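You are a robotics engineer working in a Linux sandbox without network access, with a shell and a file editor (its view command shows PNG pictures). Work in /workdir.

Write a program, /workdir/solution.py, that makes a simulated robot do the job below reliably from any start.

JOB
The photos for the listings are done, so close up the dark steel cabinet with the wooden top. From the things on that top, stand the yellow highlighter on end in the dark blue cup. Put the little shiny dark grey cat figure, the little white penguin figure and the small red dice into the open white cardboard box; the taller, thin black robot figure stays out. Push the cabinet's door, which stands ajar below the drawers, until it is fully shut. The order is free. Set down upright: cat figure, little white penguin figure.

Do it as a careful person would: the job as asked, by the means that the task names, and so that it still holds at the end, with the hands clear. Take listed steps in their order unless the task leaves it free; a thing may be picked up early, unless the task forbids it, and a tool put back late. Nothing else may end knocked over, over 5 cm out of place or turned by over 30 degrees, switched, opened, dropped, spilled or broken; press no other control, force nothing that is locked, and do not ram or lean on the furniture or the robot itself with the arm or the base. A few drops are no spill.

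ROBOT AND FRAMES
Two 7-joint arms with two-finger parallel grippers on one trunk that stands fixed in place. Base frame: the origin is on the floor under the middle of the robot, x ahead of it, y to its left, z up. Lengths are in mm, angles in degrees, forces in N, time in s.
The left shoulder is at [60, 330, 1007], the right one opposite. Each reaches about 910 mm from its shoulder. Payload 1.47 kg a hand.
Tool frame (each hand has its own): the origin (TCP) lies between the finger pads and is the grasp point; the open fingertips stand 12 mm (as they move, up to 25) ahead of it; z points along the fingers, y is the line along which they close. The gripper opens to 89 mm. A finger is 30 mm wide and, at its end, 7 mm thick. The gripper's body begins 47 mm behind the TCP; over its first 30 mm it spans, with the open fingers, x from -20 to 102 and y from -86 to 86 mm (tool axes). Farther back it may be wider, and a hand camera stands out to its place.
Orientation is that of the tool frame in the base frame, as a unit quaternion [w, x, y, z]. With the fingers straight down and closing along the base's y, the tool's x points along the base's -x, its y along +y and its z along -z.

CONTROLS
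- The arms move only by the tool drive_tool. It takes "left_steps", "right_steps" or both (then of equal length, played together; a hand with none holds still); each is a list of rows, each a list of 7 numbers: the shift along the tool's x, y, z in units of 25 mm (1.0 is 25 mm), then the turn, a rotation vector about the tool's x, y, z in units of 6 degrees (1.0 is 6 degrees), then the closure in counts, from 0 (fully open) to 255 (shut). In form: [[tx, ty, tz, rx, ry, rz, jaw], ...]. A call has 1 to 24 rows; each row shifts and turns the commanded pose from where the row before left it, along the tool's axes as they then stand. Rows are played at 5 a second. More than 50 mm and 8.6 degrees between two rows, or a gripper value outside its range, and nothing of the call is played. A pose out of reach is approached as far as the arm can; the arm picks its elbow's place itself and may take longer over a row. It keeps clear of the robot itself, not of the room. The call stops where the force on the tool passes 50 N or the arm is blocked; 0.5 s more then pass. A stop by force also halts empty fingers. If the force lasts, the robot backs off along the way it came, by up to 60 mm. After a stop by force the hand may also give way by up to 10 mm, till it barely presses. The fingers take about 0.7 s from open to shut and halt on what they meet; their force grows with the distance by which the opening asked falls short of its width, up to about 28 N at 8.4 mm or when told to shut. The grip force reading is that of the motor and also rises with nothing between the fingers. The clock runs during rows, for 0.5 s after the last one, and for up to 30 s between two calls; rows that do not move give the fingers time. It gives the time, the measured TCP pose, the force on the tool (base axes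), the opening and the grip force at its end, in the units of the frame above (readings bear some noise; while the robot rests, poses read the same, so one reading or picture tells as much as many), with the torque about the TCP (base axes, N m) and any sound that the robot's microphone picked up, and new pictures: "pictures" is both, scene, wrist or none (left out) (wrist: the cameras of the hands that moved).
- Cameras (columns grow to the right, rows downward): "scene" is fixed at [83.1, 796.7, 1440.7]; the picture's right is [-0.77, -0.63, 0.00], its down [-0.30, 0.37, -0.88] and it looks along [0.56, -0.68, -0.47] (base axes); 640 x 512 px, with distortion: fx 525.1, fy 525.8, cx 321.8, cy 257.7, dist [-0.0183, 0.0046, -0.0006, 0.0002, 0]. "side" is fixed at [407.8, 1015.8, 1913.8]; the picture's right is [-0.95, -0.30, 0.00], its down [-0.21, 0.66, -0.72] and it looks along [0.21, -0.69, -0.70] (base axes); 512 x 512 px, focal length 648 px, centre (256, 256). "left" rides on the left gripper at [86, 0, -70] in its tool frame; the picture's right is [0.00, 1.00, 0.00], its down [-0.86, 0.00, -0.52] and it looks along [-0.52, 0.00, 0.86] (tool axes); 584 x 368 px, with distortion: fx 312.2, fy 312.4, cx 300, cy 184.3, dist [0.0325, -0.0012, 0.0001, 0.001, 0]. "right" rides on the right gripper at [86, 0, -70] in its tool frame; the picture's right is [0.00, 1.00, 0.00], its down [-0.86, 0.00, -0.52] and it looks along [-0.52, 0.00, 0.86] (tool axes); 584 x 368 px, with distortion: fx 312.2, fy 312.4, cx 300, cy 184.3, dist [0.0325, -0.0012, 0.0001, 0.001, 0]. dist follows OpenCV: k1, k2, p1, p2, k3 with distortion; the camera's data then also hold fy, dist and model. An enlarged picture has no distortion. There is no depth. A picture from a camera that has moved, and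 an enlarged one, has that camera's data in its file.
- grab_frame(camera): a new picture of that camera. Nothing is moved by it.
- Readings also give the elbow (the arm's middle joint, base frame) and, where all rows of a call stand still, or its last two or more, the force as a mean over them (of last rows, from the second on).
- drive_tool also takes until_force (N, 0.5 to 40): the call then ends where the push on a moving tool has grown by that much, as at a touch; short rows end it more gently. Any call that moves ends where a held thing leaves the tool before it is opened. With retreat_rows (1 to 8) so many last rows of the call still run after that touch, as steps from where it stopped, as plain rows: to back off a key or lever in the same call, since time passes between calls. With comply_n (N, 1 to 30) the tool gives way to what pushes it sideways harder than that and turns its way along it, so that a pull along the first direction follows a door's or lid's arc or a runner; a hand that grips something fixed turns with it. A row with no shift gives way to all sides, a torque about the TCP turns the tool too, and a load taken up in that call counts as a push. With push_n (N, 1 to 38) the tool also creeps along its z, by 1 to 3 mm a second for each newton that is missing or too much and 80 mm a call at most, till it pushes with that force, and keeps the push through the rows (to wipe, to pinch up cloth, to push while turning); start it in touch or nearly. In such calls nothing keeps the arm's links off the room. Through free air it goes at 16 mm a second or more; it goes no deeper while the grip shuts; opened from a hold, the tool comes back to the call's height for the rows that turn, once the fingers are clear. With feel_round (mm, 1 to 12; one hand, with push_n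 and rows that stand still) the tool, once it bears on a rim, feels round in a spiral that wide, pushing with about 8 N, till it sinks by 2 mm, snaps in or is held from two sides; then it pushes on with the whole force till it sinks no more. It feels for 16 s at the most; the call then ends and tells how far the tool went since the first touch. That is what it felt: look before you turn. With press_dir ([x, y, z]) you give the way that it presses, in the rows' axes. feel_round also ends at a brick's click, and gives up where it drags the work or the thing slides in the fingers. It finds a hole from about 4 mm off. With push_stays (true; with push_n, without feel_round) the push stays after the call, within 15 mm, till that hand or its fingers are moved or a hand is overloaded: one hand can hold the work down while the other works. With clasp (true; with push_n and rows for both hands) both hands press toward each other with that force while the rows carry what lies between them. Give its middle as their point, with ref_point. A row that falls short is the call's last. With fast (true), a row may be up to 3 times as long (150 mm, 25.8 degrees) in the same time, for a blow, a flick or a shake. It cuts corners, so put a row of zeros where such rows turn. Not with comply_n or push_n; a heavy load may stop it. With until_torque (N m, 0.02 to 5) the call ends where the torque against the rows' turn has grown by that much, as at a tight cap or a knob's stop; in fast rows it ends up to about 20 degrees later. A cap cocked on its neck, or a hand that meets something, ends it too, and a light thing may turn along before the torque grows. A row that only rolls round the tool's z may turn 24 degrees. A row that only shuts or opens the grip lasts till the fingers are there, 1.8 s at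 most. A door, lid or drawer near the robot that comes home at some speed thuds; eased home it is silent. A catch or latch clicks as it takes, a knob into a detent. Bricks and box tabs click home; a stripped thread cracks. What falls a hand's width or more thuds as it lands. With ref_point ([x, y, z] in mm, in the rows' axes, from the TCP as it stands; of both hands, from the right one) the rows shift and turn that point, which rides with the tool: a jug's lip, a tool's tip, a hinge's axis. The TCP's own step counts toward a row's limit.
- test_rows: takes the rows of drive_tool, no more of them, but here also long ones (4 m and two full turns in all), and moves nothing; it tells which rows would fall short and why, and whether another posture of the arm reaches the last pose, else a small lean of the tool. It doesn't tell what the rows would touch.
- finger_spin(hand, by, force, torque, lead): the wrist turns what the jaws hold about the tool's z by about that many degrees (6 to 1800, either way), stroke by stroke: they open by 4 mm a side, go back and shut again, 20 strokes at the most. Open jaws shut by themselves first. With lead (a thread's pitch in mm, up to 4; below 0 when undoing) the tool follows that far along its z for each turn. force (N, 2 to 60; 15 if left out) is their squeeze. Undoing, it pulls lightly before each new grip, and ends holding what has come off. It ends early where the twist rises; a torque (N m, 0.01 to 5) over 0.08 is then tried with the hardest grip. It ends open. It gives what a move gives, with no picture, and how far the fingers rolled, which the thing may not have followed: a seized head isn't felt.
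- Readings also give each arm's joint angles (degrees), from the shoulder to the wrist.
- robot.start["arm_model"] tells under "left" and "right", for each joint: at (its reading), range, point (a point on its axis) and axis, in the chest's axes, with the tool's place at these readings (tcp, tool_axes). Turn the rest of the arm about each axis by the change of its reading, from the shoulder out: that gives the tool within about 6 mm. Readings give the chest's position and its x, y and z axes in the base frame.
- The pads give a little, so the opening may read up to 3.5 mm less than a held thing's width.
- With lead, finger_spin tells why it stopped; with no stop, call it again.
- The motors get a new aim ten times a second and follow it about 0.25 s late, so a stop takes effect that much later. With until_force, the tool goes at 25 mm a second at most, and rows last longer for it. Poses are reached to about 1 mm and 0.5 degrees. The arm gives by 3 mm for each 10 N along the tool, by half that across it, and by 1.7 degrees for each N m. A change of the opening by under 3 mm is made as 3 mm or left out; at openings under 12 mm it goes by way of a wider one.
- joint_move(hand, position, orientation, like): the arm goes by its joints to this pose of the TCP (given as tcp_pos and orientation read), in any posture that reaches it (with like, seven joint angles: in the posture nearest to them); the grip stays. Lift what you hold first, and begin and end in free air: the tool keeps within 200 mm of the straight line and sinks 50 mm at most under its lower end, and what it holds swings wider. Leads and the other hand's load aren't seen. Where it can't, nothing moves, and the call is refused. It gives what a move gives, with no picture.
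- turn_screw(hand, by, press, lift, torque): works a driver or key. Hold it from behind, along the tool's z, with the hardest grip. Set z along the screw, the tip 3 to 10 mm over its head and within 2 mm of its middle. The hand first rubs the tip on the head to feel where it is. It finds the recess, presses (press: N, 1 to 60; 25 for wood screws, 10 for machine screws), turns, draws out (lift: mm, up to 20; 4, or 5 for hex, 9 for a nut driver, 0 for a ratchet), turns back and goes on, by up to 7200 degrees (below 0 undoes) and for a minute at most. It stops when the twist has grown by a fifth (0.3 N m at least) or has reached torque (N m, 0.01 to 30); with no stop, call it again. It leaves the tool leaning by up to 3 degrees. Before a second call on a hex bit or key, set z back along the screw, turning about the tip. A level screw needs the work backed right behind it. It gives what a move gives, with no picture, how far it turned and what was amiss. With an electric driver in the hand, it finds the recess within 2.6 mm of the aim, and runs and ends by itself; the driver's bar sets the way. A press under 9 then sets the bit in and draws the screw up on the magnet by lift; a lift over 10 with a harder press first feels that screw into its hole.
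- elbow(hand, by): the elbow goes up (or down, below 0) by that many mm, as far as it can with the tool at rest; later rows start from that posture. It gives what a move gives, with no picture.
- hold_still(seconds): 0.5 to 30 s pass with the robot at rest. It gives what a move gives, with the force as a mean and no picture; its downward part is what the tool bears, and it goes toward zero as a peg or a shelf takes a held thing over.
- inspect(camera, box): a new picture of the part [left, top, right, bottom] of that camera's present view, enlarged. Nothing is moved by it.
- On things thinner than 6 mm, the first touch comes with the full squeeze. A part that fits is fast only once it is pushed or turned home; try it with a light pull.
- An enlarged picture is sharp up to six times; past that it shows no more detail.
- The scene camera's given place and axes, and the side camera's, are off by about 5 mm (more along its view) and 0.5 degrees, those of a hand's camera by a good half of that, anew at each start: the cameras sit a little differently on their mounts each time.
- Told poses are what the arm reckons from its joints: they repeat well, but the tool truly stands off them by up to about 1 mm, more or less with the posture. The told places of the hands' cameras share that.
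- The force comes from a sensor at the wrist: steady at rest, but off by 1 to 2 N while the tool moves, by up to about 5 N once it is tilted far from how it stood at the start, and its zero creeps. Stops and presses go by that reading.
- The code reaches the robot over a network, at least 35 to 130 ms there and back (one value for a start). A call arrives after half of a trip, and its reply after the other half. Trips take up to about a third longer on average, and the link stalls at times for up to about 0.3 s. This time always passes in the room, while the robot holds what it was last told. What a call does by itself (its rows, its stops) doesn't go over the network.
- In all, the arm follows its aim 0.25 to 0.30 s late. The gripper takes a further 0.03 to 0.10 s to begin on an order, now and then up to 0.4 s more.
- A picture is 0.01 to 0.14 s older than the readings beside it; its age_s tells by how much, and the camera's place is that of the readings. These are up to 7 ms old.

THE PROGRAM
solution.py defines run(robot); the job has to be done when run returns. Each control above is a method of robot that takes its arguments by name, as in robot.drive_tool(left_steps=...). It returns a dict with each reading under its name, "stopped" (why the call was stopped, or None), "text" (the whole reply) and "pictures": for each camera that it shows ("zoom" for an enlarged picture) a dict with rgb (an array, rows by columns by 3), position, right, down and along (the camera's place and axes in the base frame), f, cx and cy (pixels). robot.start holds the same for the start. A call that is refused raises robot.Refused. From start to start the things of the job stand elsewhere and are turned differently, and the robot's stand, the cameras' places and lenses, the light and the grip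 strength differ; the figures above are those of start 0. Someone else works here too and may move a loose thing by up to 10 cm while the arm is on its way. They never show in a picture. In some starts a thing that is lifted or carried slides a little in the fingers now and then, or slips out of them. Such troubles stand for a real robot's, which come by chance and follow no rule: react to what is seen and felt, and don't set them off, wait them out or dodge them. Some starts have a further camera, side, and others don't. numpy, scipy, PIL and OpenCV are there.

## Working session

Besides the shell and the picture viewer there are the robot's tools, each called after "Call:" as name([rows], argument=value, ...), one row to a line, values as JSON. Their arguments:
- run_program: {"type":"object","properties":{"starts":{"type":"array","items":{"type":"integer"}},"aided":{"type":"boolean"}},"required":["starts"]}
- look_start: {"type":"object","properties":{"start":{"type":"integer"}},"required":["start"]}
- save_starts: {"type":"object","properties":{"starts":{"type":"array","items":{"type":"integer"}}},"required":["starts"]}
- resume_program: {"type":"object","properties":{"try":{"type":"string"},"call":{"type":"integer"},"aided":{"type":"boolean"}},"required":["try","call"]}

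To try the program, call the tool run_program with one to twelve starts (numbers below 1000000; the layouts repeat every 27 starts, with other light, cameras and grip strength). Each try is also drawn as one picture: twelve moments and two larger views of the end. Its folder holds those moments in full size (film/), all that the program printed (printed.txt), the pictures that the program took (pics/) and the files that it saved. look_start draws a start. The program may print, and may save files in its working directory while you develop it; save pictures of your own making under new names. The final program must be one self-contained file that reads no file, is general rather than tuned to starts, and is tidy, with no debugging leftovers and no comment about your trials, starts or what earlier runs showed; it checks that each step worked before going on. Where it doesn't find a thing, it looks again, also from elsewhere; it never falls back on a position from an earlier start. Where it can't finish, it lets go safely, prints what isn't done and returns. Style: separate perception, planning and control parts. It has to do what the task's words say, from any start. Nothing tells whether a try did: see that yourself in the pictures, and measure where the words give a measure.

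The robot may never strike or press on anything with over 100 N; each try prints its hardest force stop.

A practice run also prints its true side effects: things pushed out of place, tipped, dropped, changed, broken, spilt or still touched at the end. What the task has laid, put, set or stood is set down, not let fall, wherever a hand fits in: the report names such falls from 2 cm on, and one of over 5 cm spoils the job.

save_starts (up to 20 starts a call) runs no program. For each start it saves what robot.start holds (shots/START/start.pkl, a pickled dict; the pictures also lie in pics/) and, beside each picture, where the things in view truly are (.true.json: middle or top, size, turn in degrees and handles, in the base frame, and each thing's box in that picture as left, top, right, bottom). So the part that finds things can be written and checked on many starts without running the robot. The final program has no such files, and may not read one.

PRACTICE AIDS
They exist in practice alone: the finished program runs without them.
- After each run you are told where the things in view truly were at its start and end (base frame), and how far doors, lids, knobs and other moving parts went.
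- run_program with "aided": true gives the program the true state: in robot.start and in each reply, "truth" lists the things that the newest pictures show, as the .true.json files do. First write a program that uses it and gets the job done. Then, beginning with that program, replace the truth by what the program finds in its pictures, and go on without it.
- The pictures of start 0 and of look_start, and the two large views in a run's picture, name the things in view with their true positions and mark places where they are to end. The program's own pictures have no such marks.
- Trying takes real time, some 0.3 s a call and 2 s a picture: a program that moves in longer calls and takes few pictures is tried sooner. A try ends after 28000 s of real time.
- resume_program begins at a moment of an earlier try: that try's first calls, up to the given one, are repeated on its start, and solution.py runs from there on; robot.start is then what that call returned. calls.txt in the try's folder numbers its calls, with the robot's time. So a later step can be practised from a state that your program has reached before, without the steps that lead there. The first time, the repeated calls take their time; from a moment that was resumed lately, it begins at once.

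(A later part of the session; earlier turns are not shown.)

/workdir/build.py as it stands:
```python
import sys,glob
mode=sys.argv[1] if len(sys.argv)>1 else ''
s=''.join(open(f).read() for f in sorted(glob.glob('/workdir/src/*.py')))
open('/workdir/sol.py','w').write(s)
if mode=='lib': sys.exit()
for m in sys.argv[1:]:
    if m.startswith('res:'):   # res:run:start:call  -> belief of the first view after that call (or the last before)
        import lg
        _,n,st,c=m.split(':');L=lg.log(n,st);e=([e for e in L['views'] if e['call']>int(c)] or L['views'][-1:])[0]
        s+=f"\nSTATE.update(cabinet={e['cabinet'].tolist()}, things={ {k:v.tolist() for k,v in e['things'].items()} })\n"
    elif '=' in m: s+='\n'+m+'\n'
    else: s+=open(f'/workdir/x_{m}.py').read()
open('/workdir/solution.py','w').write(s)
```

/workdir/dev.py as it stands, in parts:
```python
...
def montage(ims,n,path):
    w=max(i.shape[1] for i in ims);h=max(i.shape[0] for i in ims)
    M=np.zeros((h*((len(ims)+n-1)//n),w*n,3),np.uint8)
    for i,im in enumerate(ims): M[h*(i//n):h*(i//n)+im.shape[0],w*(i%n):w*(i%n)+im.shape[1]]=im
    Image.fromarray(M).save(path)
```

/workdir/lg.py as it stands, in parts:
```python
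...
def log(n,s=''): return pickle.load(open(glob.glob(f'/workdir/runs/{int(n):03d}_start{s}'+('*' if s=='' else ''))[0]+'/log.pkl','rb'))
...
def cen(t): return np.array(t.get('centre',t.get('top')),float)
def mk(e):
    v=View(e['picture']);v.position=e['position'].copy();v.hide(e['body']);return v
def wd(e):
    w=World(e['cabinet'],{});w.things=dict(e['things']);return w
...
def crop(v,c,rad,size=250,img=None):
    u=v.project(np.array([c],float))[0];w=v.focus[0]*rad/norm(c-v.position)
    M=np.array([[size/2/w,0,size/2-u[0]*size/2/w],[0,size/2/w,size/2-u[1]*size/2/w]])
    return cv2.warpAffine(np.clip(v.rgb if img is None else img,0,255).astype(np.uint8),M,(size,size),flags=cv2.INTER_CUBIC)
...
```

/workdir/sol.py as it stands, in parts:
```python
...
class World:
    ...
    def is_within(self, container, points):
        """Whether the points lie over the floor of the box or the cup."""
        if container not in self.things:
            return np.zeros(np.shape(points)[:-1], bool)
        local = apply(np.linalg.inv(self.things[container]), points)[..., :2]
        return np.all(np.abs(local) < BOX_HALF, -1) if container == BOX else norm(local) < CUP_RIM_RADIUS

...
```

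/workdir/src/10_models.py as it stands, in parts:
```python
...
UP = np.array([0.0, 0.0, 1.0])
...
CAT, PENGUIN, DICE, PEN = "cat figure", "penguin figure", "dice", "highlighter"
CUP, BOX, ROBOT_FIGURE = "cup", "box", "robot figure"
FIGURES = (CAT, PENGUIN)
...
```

```bash
cd /workdir && cat src/40_control.py src/50_job.py
```

```text
# ======================================================================================
# CONTROL
# ======================================================================================

class Rig:
    """The robot's controls, in terms of poses and postures."""

    ROW_SHIFT, ROW_TURN, MOST_ROWS, SHUT = 25.0, 6.0, 24, 255
    LONGEST_HOP = np.radians(28)

    def __init__(self, robot):
        self.robot, self.readings, self.postures = robot, {}, {}
        self.cameras, self.sounds = list(robot.start["pictures"]), []
        self.closure = dict.fromkeys(HANDS, 0)
        self.loads = dict.fromkeys(HANDS)  # spheres, in the tool's frame, of what each hand holds
        self.note(robot.start)

    def note(self, reply):
        self.readings.update(reply)
        self.sounds.append(str(reply.get("heard")))
        for hand in HANDS:
            self.postures[hand] = np.radians(READING_ZERO + READING_SIGN[hand] * self.readings[f"{hand}_joint angles"])

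    def call(self, control, **arguments):
        try:
            reply = getattr(self.robot, control)(**arguments)
        except self.robot.Refused as refusal:
            raise Setback(f"{control} was refused: {refusal}") from refusal
        self.note(reply)
        return reply

    def picture(self, camera):
        return self.call("grab_frame", camera=camera)["pictures"][camera]

    def body(self):
        """Spheres that stand in for the arms and what they hold."""
        spheres = []
        for hand, load in self.loads.items():
            gripper = gripper_spheres(self.opening(hand))
            spheres.append(arm_spheres(hand, self.postures[hand], gripper if load is None else np.r_[gripper, load + (0, 0, 0, 4)]))
        return np.concatenate(spheres)

    def pose(self, hand):
        pose = shift(*self.readings[f"{hand}_tcp_pos"])
        pose[:3, :3] = Rotation.from_quat(np.roll(self.readings[f"{hand}_orientation"], -1)).as_matrix()
        return pose

    def opening(self, hand):
        return self.readings[f"{hand}_gripper_width"]

    def force(self, hand):
        return np.array(self.readings[f"{hand}_wrist_force"])

    def holds_something(self, hand):
        return self.closure[hand] == self.SHUT and self.opening(hand) > 4

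    def play(self, hand, rows, **options):
        """Play rows of shifts and turns. Returns why they were stopped, or None."""
        rows = [[float(value) for value in row] + [self.closure[hand]] for row in rows]
        for first in range(0, len(rows), self.MOST_ROWS):
            stopped = self.call("drive_tool", **{f"{hand}_steps": rows[first:first + self.MOST_ROWS]}, **options)["stopped"]
            if stopped:
                return stopped
        return None

    def follow(self, hand, poses, pace=16.0, **options):
        """Drive the tool straight from pose to pose, by `pace` mm a row at most."""
        here, rows = self.pose(hand), []
        for pose in poses:
            distance, angle = pose_gap(here, pose)
            count = int(max(distance / pace, angle / 4)) + 1
            for there in blend(here, pose, np.arange(1, count + 1) / count):
                step, here = np.linalg.inv(here) @ there, there
                twist = Rotation.from_matrix(step[:3, :3]).as_rotvec(degrees=True)
                rows.append([*step[:3, 3] / self.ROW_SHIFT, *twist / self.ROW_TURN])
        return self.play(hand, rows + [np.zeros(6)] * ("until_force" not in options), **options)

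    def reach(self, hand, poses, pace=16.0, slack=5.0, **options):
        """Like follow, but the last pose has to be reached."""
        stopped = self.follow(hand, poses, pace, **options)
        distance, angle = pose_gap(self.pose(hand), poses[-1])
        if stopped or max(distance, angle) > slack:
            raise Setback(f"the {hand} hand fell short by {distance:.0f} mm: {stopped or 'out of reach'}")

    def touch(self, hand, pose, force, pace):
        """Move gently toward the pose till something resists for certain. Returns whether it did."""
        before = self.force(hand)
        for _ in range(4):
            if not self.follow(hand, [pose], pace, until_force=force):
                break
            if norm(self.force(hand) - before) > force / 2:
                return True
        return False

    def withdraw(self, hand, way):
        """Rise along what is left of a way that leads up into free air."""
        ahead = way[way[:, 2, 3] > self.pose(hand)[2, 3] + 2]
        return self.follow(hand, ahead, pace=11) if len(ahead) else None

    def run_through(self, hand, postures):
        """Take the arm through the postures by its joints, in hops short enough to keep to the straight lines."""
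        for start, end in zip(postures, postures[1:]):
            for q in np.linspace(start, end, int(np.abs(end - start).max() / self.LONGEST_HOP) + 2)[1:]:
                pose = tool_at(hand, q)
                stopped = self.call("joint_move", hand=hand, position=pose[:3, 3].tolist(),
                                    orientation=np.roll(Rotation.from_matrix(pose[:3, :3]).as_quat(), 1).tolist(),
                                    like=(READING_SIGN[hand] * (np.degrees(q) - READING_ZERO)).tolist())["stopped"]
                if stopped or np.abs(self.postures[hand] - q).max() > np.radians(12):
                    raise Setback(f"the {hand} arm left its path: {stopped or 'it took another posture'}")

    def set_opening(self, hand, opening):
        closure = int(np.interp(opening, (0, 18.7, 54.1, 88.9), (self.SHUT, 200, 100, 0)))
        if closure != self.closure[hand]:
            self.closure[hand] = closure
            self.play(hand, [np.zeros(6)])


# ======================================================================================
# THE JOB
# ======================================================================================

class Drift(Setback):
    """A thing was seen somewhat off its expected place; its new pose is known."""


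class Job:
    ORDER = (PEN, DICE, PENGUIN, CAT)
    MOST_ATTEMPTS = 7
    GUARD = 8.0  # N: no descent goes on against more
    # Spots of the top to look at, in the cabinet's frame, and from how far. Later rounds follow if something is missing.
    SURVEY = ((((210, 280), (210, 70), (210, -130)), 420),
              (((130, -180), (330, -60), (110, 60), (330, 230), (110, 300), (230, 540)), 320))
    DOOR_LOOKOUTS = (((-110, -330, DOOR_TOP), 600, 10), ((-110, -400, DOOR_TOP), 450, 25))

    def __init__(self, robot):
        self.rig = Rig(robot)
        self.eyes = Eyes(self.rig)
        self.world, self.door_is_shut = None, False

    # ---- Getting about.

    def go(self, hand, postures):
        """Bring the arm into the first of the postures that it finds a free way to. Returns its index."""
        rig, space = self.rig, Space(self.world, hand)
        for index in sorted({0, 1, len(postures) // 3, 2 * len(postures) // 3} & set(range(len(postures)))):
            path = free_path(space, rig.postures[hand], postures[index], rig.opening(hand), rig.loads[hand])
            if path is not None:
                rig.run_through(hand, path)
                return index
        raise Setback(f"the {hand} arm finds no free way")

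    def park(self, hand):
        if np.abs(self.rig.postures[hand] - PARKED[hand]).max() > 0.1:
            self.go(hand, [PARKED[hand]])

    def travel(self, hand, postures):
        """Like go, with the other arm out of the way and empty jaws shut."""
        self.park(other_hand(hand))
        self.rig.set_opening(hand, 0)
        return self.go(hand, postures)

    # ---- Looking.

    def look(self, hand, target, distance, slant, **aim):
        """Views of the target: one from the hand's camera, or none if the arm cannot get it there."""
        postures = viewpoints(Space(self.world.with_idle_arm_parked(hand), hand), target, distance, slant, **aim)
        if not len(postures):
            return []
        self.travel(hand, postures)
        return [self.eyes.view(hand)]

    def find_furniture(self):
        """Find the cabinet in the start's pictures, or else in more that are taken with the hands turned."""
        views = [self.eyes.view(*item) for item in self.rig.robot.start["pictures"].items()]
        for swing in (25, -50, 25):
            self.world = world_from(views, self.rig.postures)
            if self.world:
                return
            for hand in HANDS:
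                self.rig.reach(hand, [self.rig.pose(hand) @ turn("z", swing)])
            views = [self.eyes.view(camera) for camera in self.rig.cameras]
        raise Setback("the cabinet is nowhere to be seen")

    def scout(self):
        """The hand that is nearer to the middle of the top."""
        centre = apply(self.world.cabinet, SURFACE.mean(0))
        return min(HANDS, key=lambda hand: norm(SHOULDER[hand] - centre))

    def survey(self):
        """Look over the top, then into the box and the cup, then more closely, till nothing is missing."""
        world, hand, views = self.world, self.scout(), []
        for spots, distance in self.SURVEY:
            for spot in spots:
                views += self.look(hand, apply(world.cabinet, (*spot, TOP)), distance, 25)
            world.cabinet = find_cabinet(views, world.cabinet).pose
            world.things = things_on_top(views, world)
            if BOX in world.things and set(world.missing()) & set(GOALS):
                self.look_into_box(hand)
            if CUP in world.things and PEN in world.missing():
                self.look_into_cup(hand)
            if not world.missing():
                return

    def look_into_box(self, hand):
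        views, centre = [], self.world.things[BOX][:3, 3]
        for aside in (-50, 50):
            views += self.look(hand, centre, 250, 22, aside=aside, raised=9)
        box = tracked(BOX, views, self.world)
        if box is not None:
            self.world.things[BOX] = box
        check_box(views, self.world)

    def look_into_cup(self, hand):
        world, cup = self.world, self.world.things[CUP]
        world.things.pop(PEN, None)
        for aside in (0, 60, -60):
            for view in self.look(hand, cup[:3, 3] + CUP_HEIGHT * UP, 190, 5, aside=aside, raised=9):
                if shows_pen_in_cup(view, world):
                    world.things[PEN] = cup @ shift(z=CUP_FLOOR)
                    return

    def find_container(self, hand, container):
        """Look for the cup or the box, with a thing in the hand, after it has been moved."""
        world, views = self.world, self.eyes.fixed_views()
        for distance in (260, 380):
            views += self.look(hand, world.things[container][:3, 3], distance, 30, raised=9)
            others = world.with_things({name: pose for name, pose in world.things.items() if name not in world.contents(container)})
            for fit in sightings(container, views, others)[:1]:
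                world.things = {**others.things, container: fit.pose}
                if container == BOX and set(world.missing()) & set(GOALS):
                    self.look_into_box(hand)
                return

    # ---- Picking and placing.

    def descend(self, hand, way, stops, name):
        """Go down the way from stop to stop, looking each time whether the named thing is still there.

        Returns the way, shifted to where the thing was seen from the upper stops.
        """
        world = self.world
        for stop in stops:
            self.rig.reach(hand, [way[stop]], pace=5, until_force=self.GUARD)
            before, seen = world.things[name], tracked(name, [self.eyes.view(hand)], world)
            is_high = stop >= len(way) - 2
            if seen is None or displacement(name, before, seen) > (25 if is_high else 9):
                raise Setback(f"the {name} is not where it was")
            if is_high:
                world.things[name] = seen
                if displacement(name, before, seen) > 7:
                    raise Drift(f"the {name} is a little off")
                way = moved(way, middle(name, seen) - middle(name, before))
        return way

    def pick(self, move):
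        rig, hand, name = self.rig, move.hand, move.name
        take = select(move.takes, self.travel(hand, move.takes.high))
        way = take.way
        try:
            way = self.descend(hand, way, [4], name)
            rig.set_opening(hand, take.opening)
            way = self.descend(hand, way, [3, 2, 1], name)
            rig.reach(hand, way[:1], pace=4, until_force=self.GUARD)
            rig.set_opening(hand, 0)
            del self.world.things[name]
            self.world.held = name
            rig.loads[hand] = placed(np.linalg.inv(move.grip), SHAPES[name].spheres)
        finally:
            rig.withdraw(hand, way)
        if not rig.holds_something(hand):
            raise Setback(f"the {name} is not in the hand")

    def set_down(self, move, rests):
        """Set the held thing down at its goal, or at one of the rests on the top if any are given."""
        rig, world, hand, name = self.rig, self.world, move.hand, move.name
        puts = plan_puts(world, move, rig.opening(hand) + 9, rests)
        put = select(puts, self.travel(hand, puts.high))
        way = put.way
        try:
            if rests:
                rig.reach(hand, way[:1:-1], pace=5, until_force=self.GUARD)
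            else:
                way = self.descend(hand, way, [4, 3, 2], GOALS[name])
            rig.touch(hand, moved(way[0], -1.5 * UP), force=4, pace=1.2)
            if not rig.holds_something(hand):
                raise Setback(f"the {name} slipped out")
            rig.set_opening(hand, put.opening)
            rig.loads[hand] = world.held = None
            world.things[name] = moved(put.thing, (way[0] - put.way[0])[:3, 3])
        finally:
            rig.withdraw(hand, way)

    def place(self, move):
        """Set the held thing down as planned, or if that keeps failing on a free spot of the top."""
        hand, name, is_stale = move.hand, move.name, False
        for attempt in range(7):
            try:
                if attempt > 4:
                    return self.set_down(move, resting_poses(self.world, name, lying=True))
                if is_stale:
                    self.find_container(hand, GOALS[name])
                return self.set_down(move, [] if move.rest is None else [move.rest])
            except Setback as setback:
                if not self.rig.holds_something(hand):
                    raise
                is_stale = not isinstance(setback, Drift)
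        raise Setback(f"there is no place for the {name}")

    def let_go(self):
        """Leave the hands empty. What one still holds is lowered till it rests on something."""
        rig = self.rig
        for hand in HANDS:
            above = rig.pose(hand)
            if rig.holds_something(hand) and rig.touch(hand, moved(above, (TOP - above[2, 3]) * UP), force=4, pace=3):
                rig.set_opening(hand, rig.opening(hand) + 14)
                rig.withdraw(hand, above[None])
            rig.loads[hand] = self.world.held = None

    def advance(self, name):
        """Bring the thing one move nearer to its goal, and look at the outcome."""
        world, goal = self.world, GOALS[name]
        if name in world.missing() or goal in world.missing():
            return self.survey()
        move = plan_move(world, name)
        if move is None:
            raise Setback(f"no hand can bring the {name} into the {goal}")
        self.pick(move)
        self.place(move)
        if name in world.contents(goal):
            (self.look_into_cup if goal == CUP else self.look_into_box)(move.hand)

    def stow(self, name):
        for _ in range(self.MOST_ATTEMPTS):
            if self.world.is_stowed(name):
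                return
            try:
                self.advance(name)
            except Drift:
                continue
            except Setback as setback:
                print(f"Looking again, since {setback}")
                self.let_go()
                self.world.things.pop(name, None)

    # ---- The door.

    def look_at_door(self, lookout):
        """The angle at which the door is seen to stand ajar, or None."""
        spot, distance, slant = lookout
        return find_door_angle(self.look(self.scout(), apply(self.world.cabinet, spot), distance, slant), self.world.cabinet)

    def push_door(self):
        """Push the door till it stops. Returns whether it latched, or stopped flush with the cabinet's front."""
        rig, pushes, inward = self.rig, door_pushes(self.world), self.world.cabinet[:3, 0]
        if not pushes:
            raise Setback("no hand reaches the door")
        hand = pushes[0].hand
        pushes = [push for push in pushes if push.hand == hand]
        push = pushes[self.travel(hand, [push.posture for push in pushes])]
        heard_before = len(rig.sounds)
        try:
            rig.reach(hand, push.descent, pace=5, slack=12, until_force=15)
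            try:
                rig.reach(hand, push.swing[:-1], pace=5, slack=12, until_force=25)
                stopped = rig.follow(hand, [push.swing[-1], moved(push.swing[-1], 15 * inward)], pace=2, until_force=12)
                gap = (push.swing[-1] - rig.pose(hand))[:3, 3] @ inward
            finally:
                rig.follow(hand, [push.swing[2], push.descent[-1]], pace=20)
        finally:
            rig.withdraw(hand, np.array(push.descent[::-1]))
        return any("click" in sound for sound in rig.sounds[heard_before:]) or (stopped and abs(gap) < 8)

    def shut_door(self):
        world = self.world
        for lookout in 2 * self.DOOR_LOOKOUTS:
            try:
                world.door_angle = self.look_at_door(lookout) or max(world.door_angle, 8.0)
                if self.push_door():
                    world.door_angle = 0.0
                    self.door_is_shut = self.look_at_door(lookout) is None
                if self.door_is_shut:
                    return
            except Setback as setback:
                print(f"Trying the door again, since {setback}")

    # ---- All of it.

    def work(self):
        self.find_furniture()
        for name in 2 * self.ORDER:
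            self.stow(name)
        self.shut_door()
        for hand in HANDS:
            self.park(hand)

    def undone(self):
        left = [f"the {name} is not in the {goal} as asked" for name, goal in GOALS.items()
                if not (self.world and self.world.is_stowed(name))]
        return left + ["the door is not shut"] * (not self.door_is_shut)


def run(robot):
    job = Job(robot)
    try:
        job.work()
    except Setback as setback:
        print(f"Stopped, since {setback}")
    print("Not done: " + "; ".join(job.undone()) if job.undone() else "All done.")
```

```bash
cd /workdir && cat x_dev.py ed.py lg.py off.py t18.py; ls runs shots | head -80
```

```text
# ---------------- dev logging
import pickle as _pk, time as _tm, traceback as _tb
np.set_printoptions(precision=1, suppress=True, linewidth=170)
LOG, VIEWS, TAG, JOB, TRUTH = [], [], [''], [None], {}
TN = {'little cat figure': CAT, 'little penguin figure': PENGUIN, 'dice': DICE, 'highlighter': PEN, 'pen cup': CUP, 'brush cup': CUP, 'open white box': BOX, 'open box': BOX}
def say(*a):
    with open('notes.txt', 'a') as f: print(f"{JOB[0].rig.readings['clock']:.0f}", *a, file=f)
_call = Rig.call
def _logged(self, control, **a):
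    r = _call(self, control, **a)
    for t in r.get('truth') or ():
        if t['name'] in TN: TRUTH[TN[t['name']]] = t
    LOG.append(dict(control=control, args=a, tag=TAG[-1], reply={k: v for k, v in {**self.readings, **r}.items() if k not in ('pictures', 'arm_model')}))
    if r.get('stopped') and 'as much as was asked' not in r['stopped']: say('STOP', len(LOG), r['stopped'][:70])
    if r.get('heard') and 'click' not in r['heard']: say('HEARD', r['heard'])
    return r
Rig.call = _logged
_view = Eyes.view
def _viewed(self, camera, picture=None):
    if len(VIEWS) > MOST_VIEWS: raise RuntimeError('too many pictures')
    picture = picture or self.rig.picture(camera)
    v = _view(self, camera, picture); w = JOB[0].world
    VIEWS.append(dict(camera=camera, picture=picture, position=v.position, body=self.rig.body(), tag=TAG[-1], call=len(LOG), truth=dict(TRUTH),
                      cabinet=w and w.cabinet, things=w and dict(w.things), tool=self.rig.pose(camera) if camera in HANDS else None))
    return v
Eyes.view = _viewed
def _errs(w, names):
    out = ''
    for n in names:
        if n not in w.things: out += f' {n[:3]}:MISSING'; continue
        p = w.things[n]; out += f" {n[:3]}{'' if is_upright(p) else '/L'}"
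        if n in TRUTH:
            t = TRUTH[n]; out += f"{np.round(middle(n, p) - t.get('centre', t.get('top')))[:2].astype(int).tolist()}".replace(' ', '')
            if n in FIGURES and (t.get('tilt', 0) > 30) == is_upright(p): out += f"!TILT{t['tilt']}"
        else: out += str(np.round(middle(n, p)[:2]).astype(int).tolist()).replace(' ', '')
    return out
def _wrap(method, describe):
    inner = getattr(Job, method)
    def outer(self, *a, **k):
        JOB[0] = self; TAG.append(method); n0 = len(LOG)
        try: r = inner(self, *a, **k)
        except Setback as e:
            say(f'#{n0}', method, 'X', str(e)[:110]); raise
        finally: TAG.pop()
        say(f'#{n0}', method, describe(self, r, *a)); return r
    setattr(Job, method, outer)
_wrap('find_furniture', lambda j, r: f"{j.world.cabinet[:2, 3]} {heading(j.world.cabinet[:3, 0]):.1f} door {j.world.door_angle}")
_wrap('survey', lambda j, r: _errs(j.world, LOOKS))
_wrap('look_into_box', lambda j, r, h: _errs(j.world, [BOX] + j.world.contents(BOX)) + f" missing {j.world.missing()}")
_wrap('look_into_cup', lambda j, r, h: _errs(j.world, [CUP, PEN]))
_wrap('find_container', lambda j, r, h, c: _errs(j.world, [c]))
_wrap('pick', lambda j, r, m: f"{m.name[:4]} {m.hand[0]} cost {m.cost:.1f} w{j.rig.opening(m.hand)} h{np.linalg.norm(m.grip[:3,3]):.0f} rest {m.rest is not None}")
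_wrap('set_down', lambda j, r, m, rests: _errs(j.world, [m.name]) + f" tilt {TRUTH.get(m.name, {}).get('tilt')}")
_wrap('look_at_door', lambda j, r, l: r)
_wrap('push_door', lambda j, r: r)
_touch = Rig.touch
def _touched(self, hand, pose, **k):
    r = _touch(self, hand, pose, **k); say(f"   touch {r} dz{(self.pose(hand) - pose)[2, 3]:.1f} w{self.opening(hand)}"); return r
Rig.touch = _touched
STATE, MOST_VIEWS = {}, 125
def _restore(self):
    JOB[0] = self
    self.world = World(np.array(STATE['cabinet']), self.rig.postures); self.world.door_angle = 25.0
    self.world.things = {k: np.array(v) for k, v in STATE['things'].items()}
    for h in HANDS: self.rig.closure[h] = int(np.interp(self.rig.opening(h), (0, 18.7, 54.1, 88.9), (255, 200, 100, 0)))
_run = run
def run(robot):
    if STATE:
        real = robot
        class R:
            Refused = real.Refused
            start = {**real.start, 'pictures': {'scene': None, 'left': None, 'right': None}}
            def __getattr__(self, k): return getattr(real, k)
        robot = R(); Job.find_furniture = _restore
    try:
        _run(robot)
    except Exception:
        print(_tb.format_exc()[-900:])
    _pk.dump(dict(start={k: v for k, v in robot.start.items() if k != 'pictures'}, log=LOG, views=VIEWS), open('log.pkl', 'wb'))
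def sub(f,a,b,n=1):
    f='/workdir/'+f;s=open(f).read();assert s.count(a)>=1,(f,a);open(f,'w').write(s.replace(a,b) if n==0 else s.replace(a,b,n))
def cut(f,a,b,new):
    """replace from the start of a up to (not including) b"""
    f='/workdir/'+f;s=open(f).read();i=s.index(a);j=s.index(b,i+1) if b else len(s);open(f,'w').write(s[:i]+new+s[j:])
import pickle,glob,numpy as np,dev
from sol import *
np.set_printoptions(precision=1,suppress=True,linewidth=170)
TN = {'little cat figure': CAT, 'little penguin figure': PENGUIN, 'dice': DICE, 'highlighter': PEN, 'pen cup': CUP, 'brush cup': CUP, 'open white box': BOX, 'open box': BOX}
def log(n,s=''): return pickle.load(open(glob.glob(f'/workdir/runs/{int(n):03d}_start{s}'+('*' if s=='' else ''))[0]+'/log.pkl','rb'))
def tool(r,h):
    T=shift(*r[h+'_tcp_pos']);T[:3,:3]=Rotation.from_quat(np.roll(r[h+'_orientation'],-1)).as_matrix();return T
def tr(r): return {TN[t['name']]:t for t in r.get('truth') or () if t['name'] in TN}
def cen(t): return np.array(t.get('centre',t.get('top')),float)
def mk(e):
    v=View(e['picture']);v.position=e['position'].copy();v.hide(e['body']);return v
def wd(e):
    w=World(e['cabinet'],{});w.things=dict(e['things']);return w
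def post(r,h): return READING_ZERO+READING_SIGN[h]*np.array(r[h+'_joint angles'])
def trace(L,a,b,name,h='left'):
    for i in range(a,b):
        e=L['log'][i];r=e['reply'];T=tool(r,h);t=tr(r).get(name)
        print(i+1,e['control'][:5],len(e['args'].get(h+'_steps',[])),f"t{r['clock']:.1f} z{T[2,3]-TOP:.0f} w{r[h+'_gripper_width']} g{r[h+'_grip_force']}",np.array(r[h+'_wrist_force']),
              t and f"{apply(np.linalg.inv(T),cen(t))} z{cen(t)[2]-TOP:.0f} tilt{t.get('tilt')} yaw{t['yaw']:.0f}",(r.get('stopped') or '')[:50])
def crop(v,c,rad,size=250,img=None):
    u=v.project(np.array([c],float))[0];w=v.focus[0]*rad/norm(c-v.position)
    M=np.array([[size/2/w,0,size/2-u[0]*size/2/w],[0,size/2/w,size/2-u[1]*size/2/w]])
    return cv2.warpAffine(np.clip(v.rgb if img is None else img,0,255).astype(np.uint8),M,(size,size),flags=cv2.INTER_CUBIC)
def grey(ev): return np.dstack([(ev+1)*127]*3)
def ortho(v,c,zaxis,xaxis,S=7,W=44,H=50):
    a,b=np.meshgrid((np.arange(W*S)-W*S/2)/S,(H*S/2-np.arange(H*S))/S)
    P=c+a[...,None]*xaxis+b[...,None]*zaxis
    px=v.project(P.reshape(-1,3)).reshape(H*S,W*S,2).astype(np.float32)
    im=cv2.remap(v.rgb,px,None,cv2.INTER_CUBIC);im=(255*(np.clip(im,0,255)/np.percentile(im,99.5)).clip(0,1)**0.7).astype(np.uint8)
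    for k in range(-30,31,5):
        cv2.line(im,(0,int(H*S/2-k*S)),(12 if k%10==0 else 6,int(H*S/2-k*S)),(255,0,0));cv2.line(im,(int(W*S/2+k*S),0),(int(W*S/2+k*S),12 if k%10==0 else 6),(255,0,0))
    return im
import os,dev,time,sys
from sol import *
np.set_printoptions(precision=1,suppress=True,linewidth=170)
NAMES={CAT:'little cat figure',PENGUIN:'little penguin figure',DICE:'dice',PEN:'highlighter',CUP:'pen cup',BOX:'open white box'}
def world(s):
    p,R,a=dev.frame(s);th=dev.truth(s);d=dev.load(s)
    w=World(shift(*p)@turn('z',a),{});w.door_angle=25
    for n,k in NAMES.items():
        t=th.get(k) or th.get({'pen cup':'brush cup','open white box':'open box'}[k]) or dict(top=[260,640,0],yaw=0);c=t.get('centre',t.get('top'))
        w.things[n]=lying_pose(n,c[0],c[1],t['yaw']+180) if n==PEN else shift(c[0],c[1],TOP)@turn('z',t['yaw'])
    w.things[ROBOT_FIGURE]=w.cabinet@shift(291,330,TOP)
    for h in HANDS: w.postures[h]=np.radians(READING_ZERO+READING_SIGN[h]*np.array(d[h+'_joint angles']))
    return w
def desc(T):
    z=T[:3,2];return f"tilt{np.degrees(np.arccos(-z[2]))*np.sign(T[2,0]+1e-9):4.0f} az{heading(z if norm(z[:2])>.01 else T[:3,0]):5.0f}"
if __name__=='__main__':
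  for s in [int(a) for a in sys.argv[1:]] or range(27):
    w=world(s);todo=[] if os.getenv('DOOR') else [PEN,DICE,PENGUIN,CAT];out=[];t=time.time()
    for it in range(8):
        if not todo: break
        n=todo[0];m=plan_move(w,n)
        if m is None: out.append(n[:3]+' NONE');todo.pop(0);continue
        w=w.with_idle_arm_parked(m.hand)
        p=plan_puts(w,m,m.grip,todo)
        if not len(p.cost): out.append(n[:3]+' NOPUT');todo.pop(0);continue
        out.append(f"{n[:3]} {m.hand[0]}{'' if m.rest is None else '*'} {m.cost:.1f}/{m.takes.cost[0]:.1f} t{desc(m.takes.way[0,0])[4:8].strip()},{desc(p.way[0,0])[4:8].strip()}")
        w.things[n]=p.thing[0]
        if m.rest is None: todo.pop(0)
    w=world(s);t1=time.time();ps=door_pushes(w)
    for h in ():
        sp=Space(w,h);pp=free_path(sp,w.postures[h],PARKED[h],89);out.append(f"park{h[0]} {sp.travel_gap(PARKED[h][None],89)[0]:.0f} {pp and len(pp)}")
    if ps:
        p=ps[0];w=w.with_idle_arm_parked(p.hand);pp=free_path(Space(w,p.hand),PARKED[p.hand],p.posture,0)
        out.append(f"door {len(ps)} {p.hand[0]} {(np.linalg.inv(w.cabinet)@p.swing[-1])[1:3,3]} {desc(np.linalg.inv(w.cabinet)@p.swing[-1])} {desc(p.swing[0])[:8]} {np.degrees(p.posture).round()} {pp and len(pp)} {time.time()-t1:.1f}s")
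    else: out.append('NODOOR')
    print(s,' | '.join(out),f'{time.time()-t:.0f}s',flush=True)
from lg import *
ims=[]
for n,s in ((9,3),(9,11),(9,19)):
    L=log(n,s);V=[e for e in L['views'] if e['tag']=='look_into_box'];seen=set()
    for a,b in zip(V[::2],V[1::2]):
        T=b['truth'];w=wd(a);inb=[k for k in (DICE,*FIGURES) if k in T and w.is_within(BOX,cen(T[k]))]
        key=(tuple(inb),tuple(a['tool'][:3,3].round(-1)))
        if key in seen or not inb: continue
        seen.add(key);views=[mk(a),mk(b)]
        for k in inb: w.things[k]=shift(*cen(T[k])[:2],TOP+3)@turn('z',T[k]['yaw'])
        out=f"{s} #{a['call']}"
        for k in inb:
            S=search_for(k,views,w,True);x,y,_=cen(T[k]);u=S.refine(w.things[k],6)
            out+=f" | {k[:3]} U{u.score:.0f} m{u.match:.2f} f{u.filled:.2f} {u.pose[:2,3]-(x,y)}"
            if k in FIGURES:
                l=S.best_near([lying_pose(k,x,y,yaw,TOP+3) for yaw in range(0,360,30)],6,4);out+=f" L{l.score:.0f} m{l.match:.2f}"
        print(out)
        if len(inb)==3 or s==19:
            for v in views:
                c=w.things[BOX][:3,3]+20*UP;g=v.cover(w.things[BOX],[BOX_RIM],-6)&v.clear
                ims+=[crop(v,c,105,250),crop(v,c,105,250,grey(v.roughness(g)))]
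dev.montage(ims[:24],6,'v/a.png')
runs:
003_start0
004_start0
005_start0
006_start0
007_start0
008_start1
008_start13
008_start16
008_start2
008_start6
008_start8
009_start11
009_start19
009_start3
010_start19
011_start19
012_start19
013_start19
014_start16
014_start2
014_start3

shots:
0
1
10
11
12
13
14
15
16
17
18
19
2
20
21
22
23
24
25
26
27
28
29
3
30
31
32
33
34
35
36
37
38
39
4
5
6
7
8
9
```

```bash
cd /workdir && python3 build.py lib && cat dev.py && cat > t19.py <<'E'
from lg import *
ims=[];C=[]
for n,s in ((9,3),(9,11),(9,19)):
    L=log(n,s);V=[e for e in L['views'] if e['tag']=='look_into_box'];seen=set()
    for a,b in zip(V[::2],V[1::2]):
        T=b['truth'];w=wd(a);inb=[k for k in (DICE,*FIGURES) if k in T and w.is_within(BOX,cen(T[k]))]
        key=(tuple(inb),tuple(a['tool'][:3,3].round(-1)))
        if key in seen: continue
        seen.add(key);C.append((s,a,b,inb));print(s,a['call'],inb)
pickle.dump(C,open('v/box.pkl','wb'))
for s,a,b,inb in C:
    if len(inb)==3 or (s==19 and len(inb)):
        for e in (a,b):
            v=mk(e);c=e['things'][BOX][:3,3]+20*UP;ims.append(crop(v,c,95,380))
dev.montage(ims[:12],4,'v/a.png')
E
python3 t19.py
```

```text
"""development helpers (not part of the solution)"""
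import json,glob,pickle,numpy as np,cv2
from PIL import Image,ImageDraw
def load(s): return pickle.load(open(f'/workdir/shots/{s}/start.pkl','rb'))
def truth(s):
    th={}
    for k in (s%27,s%27+27,s):
        for f in glob.glob(f'/workdir/shots/{k}/pics/*.true.json'):
            for t in json.load(open(f))['things']: th[t['name']]=t
    return th
def frame(s):
    t=truth(s)['second cabinet door']; p=np.array(t['pivot'],float); h=np.array(t['handles'][0])-p
    a=np.degrees(np.arctan2(h[1],h[0])-np.arctan2(-518,-274)); a=round(a/5)*5
    c,sn=np.cos(np.radians(a)),np.sin(np.radians(a))
    return p,np.array([[c,-sn,0],[sn,c,0],[0,0,1]]),a
def proj(p,P):
    P=np.asarray(P,float)-p['position']
    z=P@p['along']; x=P@p['right']/z; y=P@p['down']/z
    if 'dist' in p and p['dist'] is not None:
        k1,k2,p1,p2,k3=p['dist']; r=x*x+y*y; g=1+k1*r+k2*r*r+k3*r**3
        x,y=x*g+2*p1*x*y+p2*(r+2*x*x), y*g+p1*(r+2*y*y)+2*p2*x*y
    return np.stack([p['f']*x+p['cx'],p.get('fy',p['f'])*y+p['cy']],-1),z
def ray(p,uv):
    uv=np.asarray(uv,float).reshape(-1,1,2)
    K=np.array([[p['f'],0,p['cx']],[0,p.get('fy',p['f']),p['cy']],[0,0,1]])
    n=cv2.undistortPoints(uv,K,np.array(p.get('dist',np.zeros(5)),float)).reshape(-1,2)
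    d=n[:,:1]*p['right']+n[:,1:]*p['down']+p['along']
    return d/np.linalg.norm(d,axis=1,keepdims=True)
def warp(p,P):
    uv,z=proj(p,P); uv=uv.astype(np.float32); uv[z<=0]=-10
    return cv2.remap(p['rgb'],uv[...,0],uv[...,1],cv2.INTER_LINEAR)
def montage(ims,n,path):
    w=max(i.shape[1] for i in ims);h=max(i.shape[0] for i in ims)
    M=np.zeros((h*((len(ims)+n-1)//n),w*n,3),np.uint8)
    for i,im in enumerate(ims): M[h*(i//n):h*(i//n)+im.shape[0],w*(i%n):w*(i%n)+im.shape[1]]=im
    Image.fromarray(M).save(path)
3 82 []
3 392 []
3 541 ['dice']
3 587 ['dice', 'penguin figure']
3 633 ['dice', 'cat figure', 'penguin figure']
3 792 ['dice', 'cat figure', 'penguin figure']
11 303 []
11 346 []
11 484 ['dice']
11 526 ['dice', 'penguin figure']
11 551 ['dice', 'penguin figure']
11 731 ['dice', 'cat figure', 'penguin figure']
19 98 ['dice']
19 214 ['dice', 'cat figure']
```

View /workdir/v/a.png

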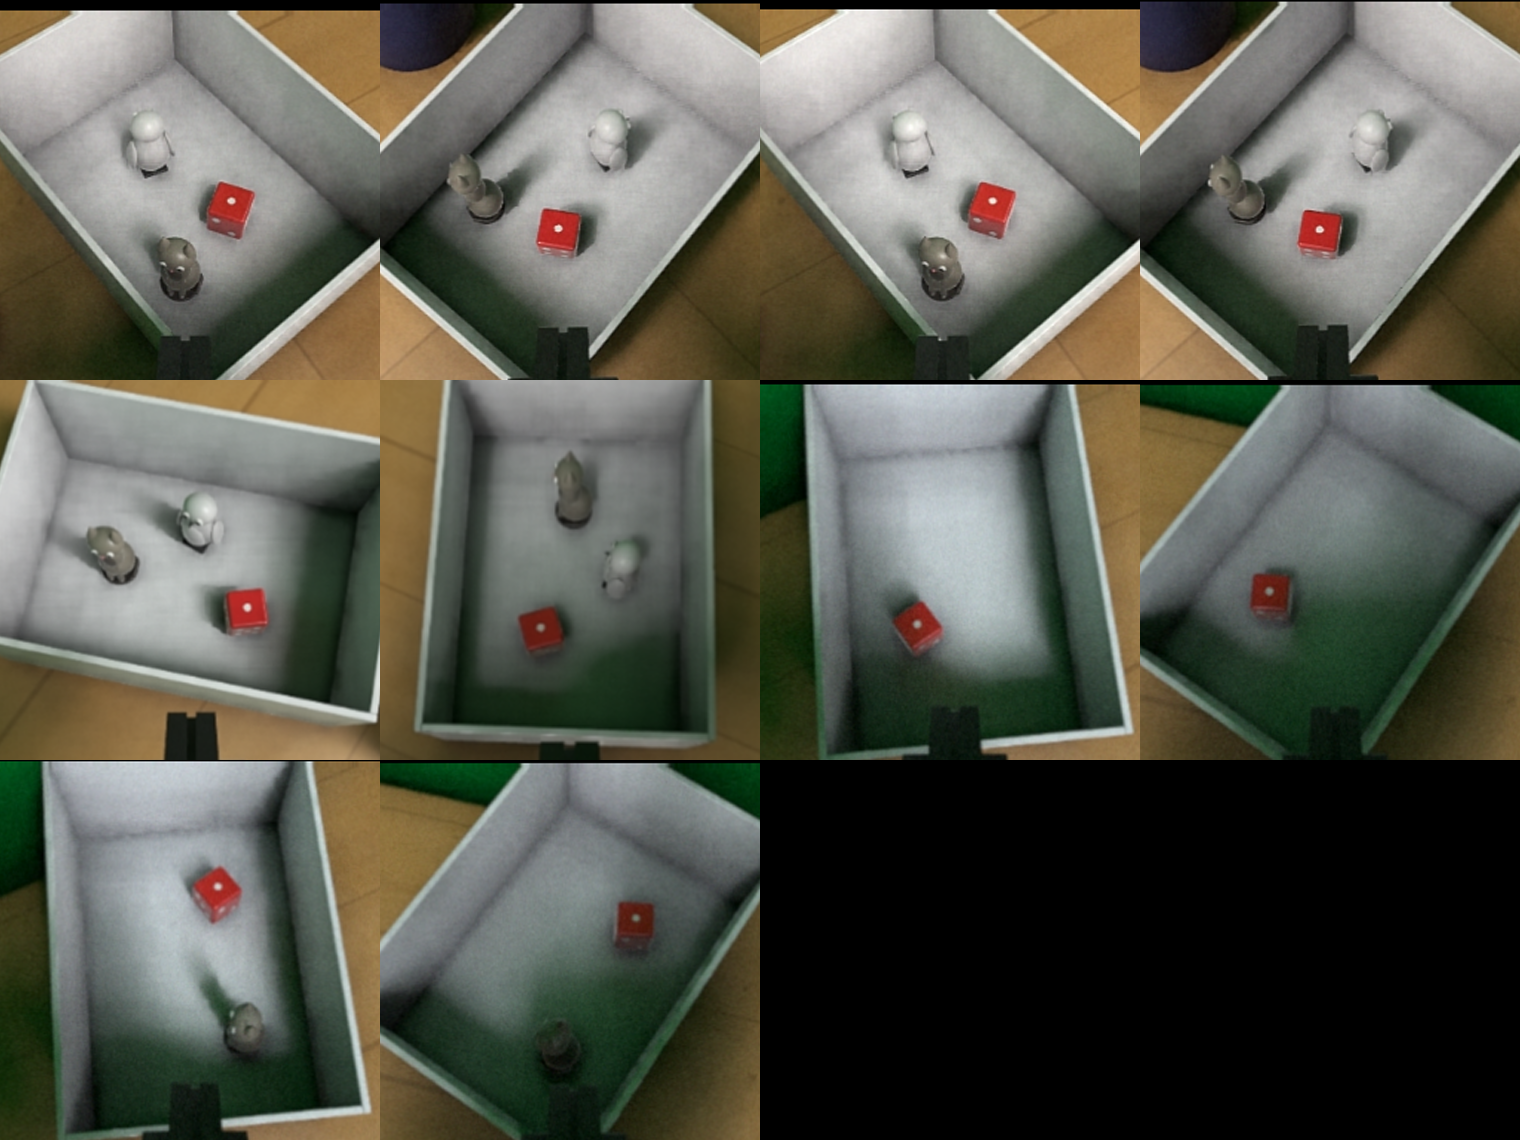

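```bash
cd /workdir && ls runs/009_start19 runs/009_start11; ls runs/*.png runs/*.txt 2>/dev/null; cat runs/009_start11/printed.txt | head -30; head -c 3000 runs/009_start11/notes.txt; echo; head -c 2500 runs/009_start19/notes.txt; du -sh runs; df -h . | tail -1
```

```text
runs/009_start11:
calls.txt
film
film.png
log.pkl
notes.txt
pics
printed.txt
solution.py

runs/009_start19:
calls.txt
film
film.png
log.pkl
notes.txt
pics
printed.txt
solution.py
Looking again, since the highlighter is not in the hand
Looking again, since the left arm left its path: it took another posture
Looking again, since no hand can bring the penguin figure into the box
Looking again, since no hand can bring the penguin figure into the box
Looking again, since no hand can bring the cat figure into the box
Looking again, since no hand can bring the cat figure into the box
Looking again, since no hand can bring the cat figure into the box
Looking again, since no hand can bring the penguin figure into the box
Looking again, since no hand can bring the penguin figure into the box
Looking again, since no hand can bring the penguin figure into the box
Looking again, since no hand can bring the cat figure into the box
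Looking again, since no hand can bring the cat figure into the box
Looking again, since no hand can bring the cat figure into the box
Looking again, since no hand can bring the cat figure into the box
Not done: the highlighter is not in the cup as asked; the penguin figure is not in the box as asked; the cat figure is not in the box as asked
0 #0 find_furniture [560.4 -32.8] -0.0 door 25.0
22 #0 survey  cat[3,5] pen[2,-2] dic[2,-1] hig/L[5,-2] rob[847,298] cup[1,1] box[0,-1]
43 #18 pick high l cost 2.1 w16.1 h90 rest False
58 #34 set_down X the cup is not where it was
68 #45 find_container  cup[-2,1]
88 #54 set_down X the cup is not where it was
96 #69 find_container  cup[-2,1]
113 #78 set_down X the cup is not where it was
122 #91 find_container  cup[-1,1]
140 #100 set_down X the cup is not where it was
150 #115 find_container  cup[-2,1]
167 #124 set_down X the cup is not where it was
184    touch False dz2.8 w16.1
188 #137 set_down  hig/L[2,-4] tilt 14
204 #148 pick high l cost 2.1 w16.1 h90 rest False
221 #162 set_down X the cup is not where it was
230 #175 find_container  cup[-2,1]
251 #184 set_down X the cup is not where it was
260 #199 find_container  cup[-2,1]
276 #208 set_down X the cup is not where it was
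285 #221 find_container  cup[-1,1]
303 #230 set_down X the cup is not where it was
312 #245 find_container  cup[-2,1]
324 #254 set_down X the left hand fell short by 23 mm: stopped in row 9 (left hand): the force on the tool changed by as much as w
340    touch False dz3.0 w16.1
344 #264 set_down  hig/L[2,-4] tilt 14
360 STOP 288 stopped in row 10 (left hand): the held thing left the tool; the comma
360 #274 pick X the highlighter is not in the hand
361 HEARD thud
361 #288 survey X the left arm left its path: it took another posture
385 #299 look_into_box  box[1,0] missing ['highlighter']
402 #310 look_into_cup  cup[1,0] hig:MISSING
443 #342 look_into_box  box[1,0] missing ['highlighter']
460 #353 look_into_cup  cup[1,0] hig:MISSING
460 #289 survey  cat[3,3] pen[1,0] dic[1,-1] hig:MISSING rob[852,301] cup[1,0] box[1,0]
481 #377 look_into_box  box[1,0] missing ['highlighter']
497 #388 look_into_cup  cup[1,0] hig:MISSING
537 #420 look_into_box  box[1,0] missing ['highlighter']
555 #431 look_into_cup  cup[1,0] hig:MISSING
555 #368 survey  cat[4,4] pen[0,0] dic[1,0] hig:MISSING rob[853,301] cup[1,0] box[1,0]
588 #446 pick dice r cost 3.2 w19.1 h32 rest False
606    touch False dz-0.1 w19.1
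610 #468 set_down  dic[1,-2] tilt 0
618 #480 look_into_box  box[1,-2] dic[2,-1] missing ['highlighter']
650 #488 pick peng l cost 1.2 w15.6 h45 rest False
665    touch False dz2.9 w15.6
669 #511 set_down  pen[-7,4] tilt 0
681 #523 look_into_box  box[1,0] dic[2,-1] pen/L[6,1]!TILT0 missing ['highlighter']
688 #533 pick X the penguin figure is a little off
712 #547 look_into_box  box[1,1] dic[2,-1] pen/L[6,2]!TILT0 missing ['highlighter']
729 #558 look_into_cup  cup[1,1] hig:MISSING
770 #590 look_into_box  box[1,0] dic[2,-1] pen/L[6,2]!TILT0 missing ['highlighter']
788 #601 look_into_cup  cup[1,0] hig:MISSING
788 #538 survey  cat[3,4] pen/L[6,2]!TILT0 dic[2,-1] hig:MISSING rob[851,301] cup[1,0] box[1,0]
797 #616 pick X the penguin figure is a little off
825 #631 look_into_box  box[1,0] dic[2,-1] pen/L[8,1]!TILT0 missing ['highlighter']
842 #642 look_into_cup  cup[1,1] hig:MISSING
881 #674 look_
0 #0 find_furniture [558.7  62.7] 0.0 door 24.0
21 #0 survey  cat[5,1] pen[2,-3] dic[3,-2] hig/L[0,-1] rob[850,397] cup[1,-1] box[0,-2]
42 #18 pick high l cost 3.0 w16.0 h90 rest False
61    touch False dz0.7 w16.0
66 #34 set_down  hig[13,-11] tilt 100
79 #48 look_into_cup  cup[1,-1] hig[2,-11]
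100 #60 pick dice l cost 3.2 w18.8 h32 rest False
120    touch False dz0.7 w18.8
124 #78 set_down  dic[1,0] tilt 0
133 #93 look_into_box  box[1,0] dic[0,-1] missing []
149 STOP 116 stopped in row 6 (left hand): the held thing left the tool; the comman
149 #102 pick X the penguin figure is not in the hand
157 #116 survey  cat[3,-2] pen/L[0,0] dic[0,-1] hig[2,-11] rob[847,396] cup[1,-1] box[1,0]
178 STOP 141 stopped in row 9 (left hand): the held thing left the tool; the comman
178 #124 pick X the penguin figure is not in the hand
190 #141 survey  cat[5,-3] pen[0,3]!TILT93 dic[0,-1] hig[2,-11] rob[847,396] cup[1,-1] box[1,0]
207 #152 pick X the penguin figure is not in the hand
212 #165 survey  cat[4,-2] pen[0,4]!TILT93 dic[0,-1] hig[2,-11] rob[849,396] cup[1,-1] box[1,0]
231 #172 pick X the penguin figure is not in the hand
246 #186 pick cat  l cost 1.4 w13.6 h55 rest False
261    touch False dz1.5 w13.6
264 #200 set_down  cat[6,1] tilt 0
272 #211 look_into_box  box[1,0] dic[-1,0] cat[6,1] missing ['penguin figure']
279 #218 survey  cat[6,1] pen[-1,5]!TILT93 dic[-1,0] hig[2,-11] rob[850,397] cup[1,-1] box[1,0]
296 #226 pick X the penguin figure is not in the hand
303 #240 survey  cat[6,1] pen[0,4]!TILT93 dic[-1,0] hig[2,-11] rob[847,396] cup[1,-1] box[1,0]
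320 #247 pick X the penguin figure is not in the hand
326 #261 survey  cat[6,1] pen[-1,7]!TILT93 dic[-1,0] hig[2,-11] rob[846,395] cup[1,-1] box[1,0]
342 #268 pick X the penguin figure is not in the hand
348 #281 survey  cat[6,1] pen[-1,4]!TILT93 dic[-1,0] hig[2,-11] rob[850,398] cup[1,-1] box[1,0]
351 #288 look_at_door 25.0
403 #291 push_door True
409 #306 look_at_door X the left arm left its path: it took another posture
411 #310 look_at_door None
456 #313 push_door True
461 #326 look_at_door None
1.3G	runs
/dev/vda        252G  2.9G   79G   4% /
```

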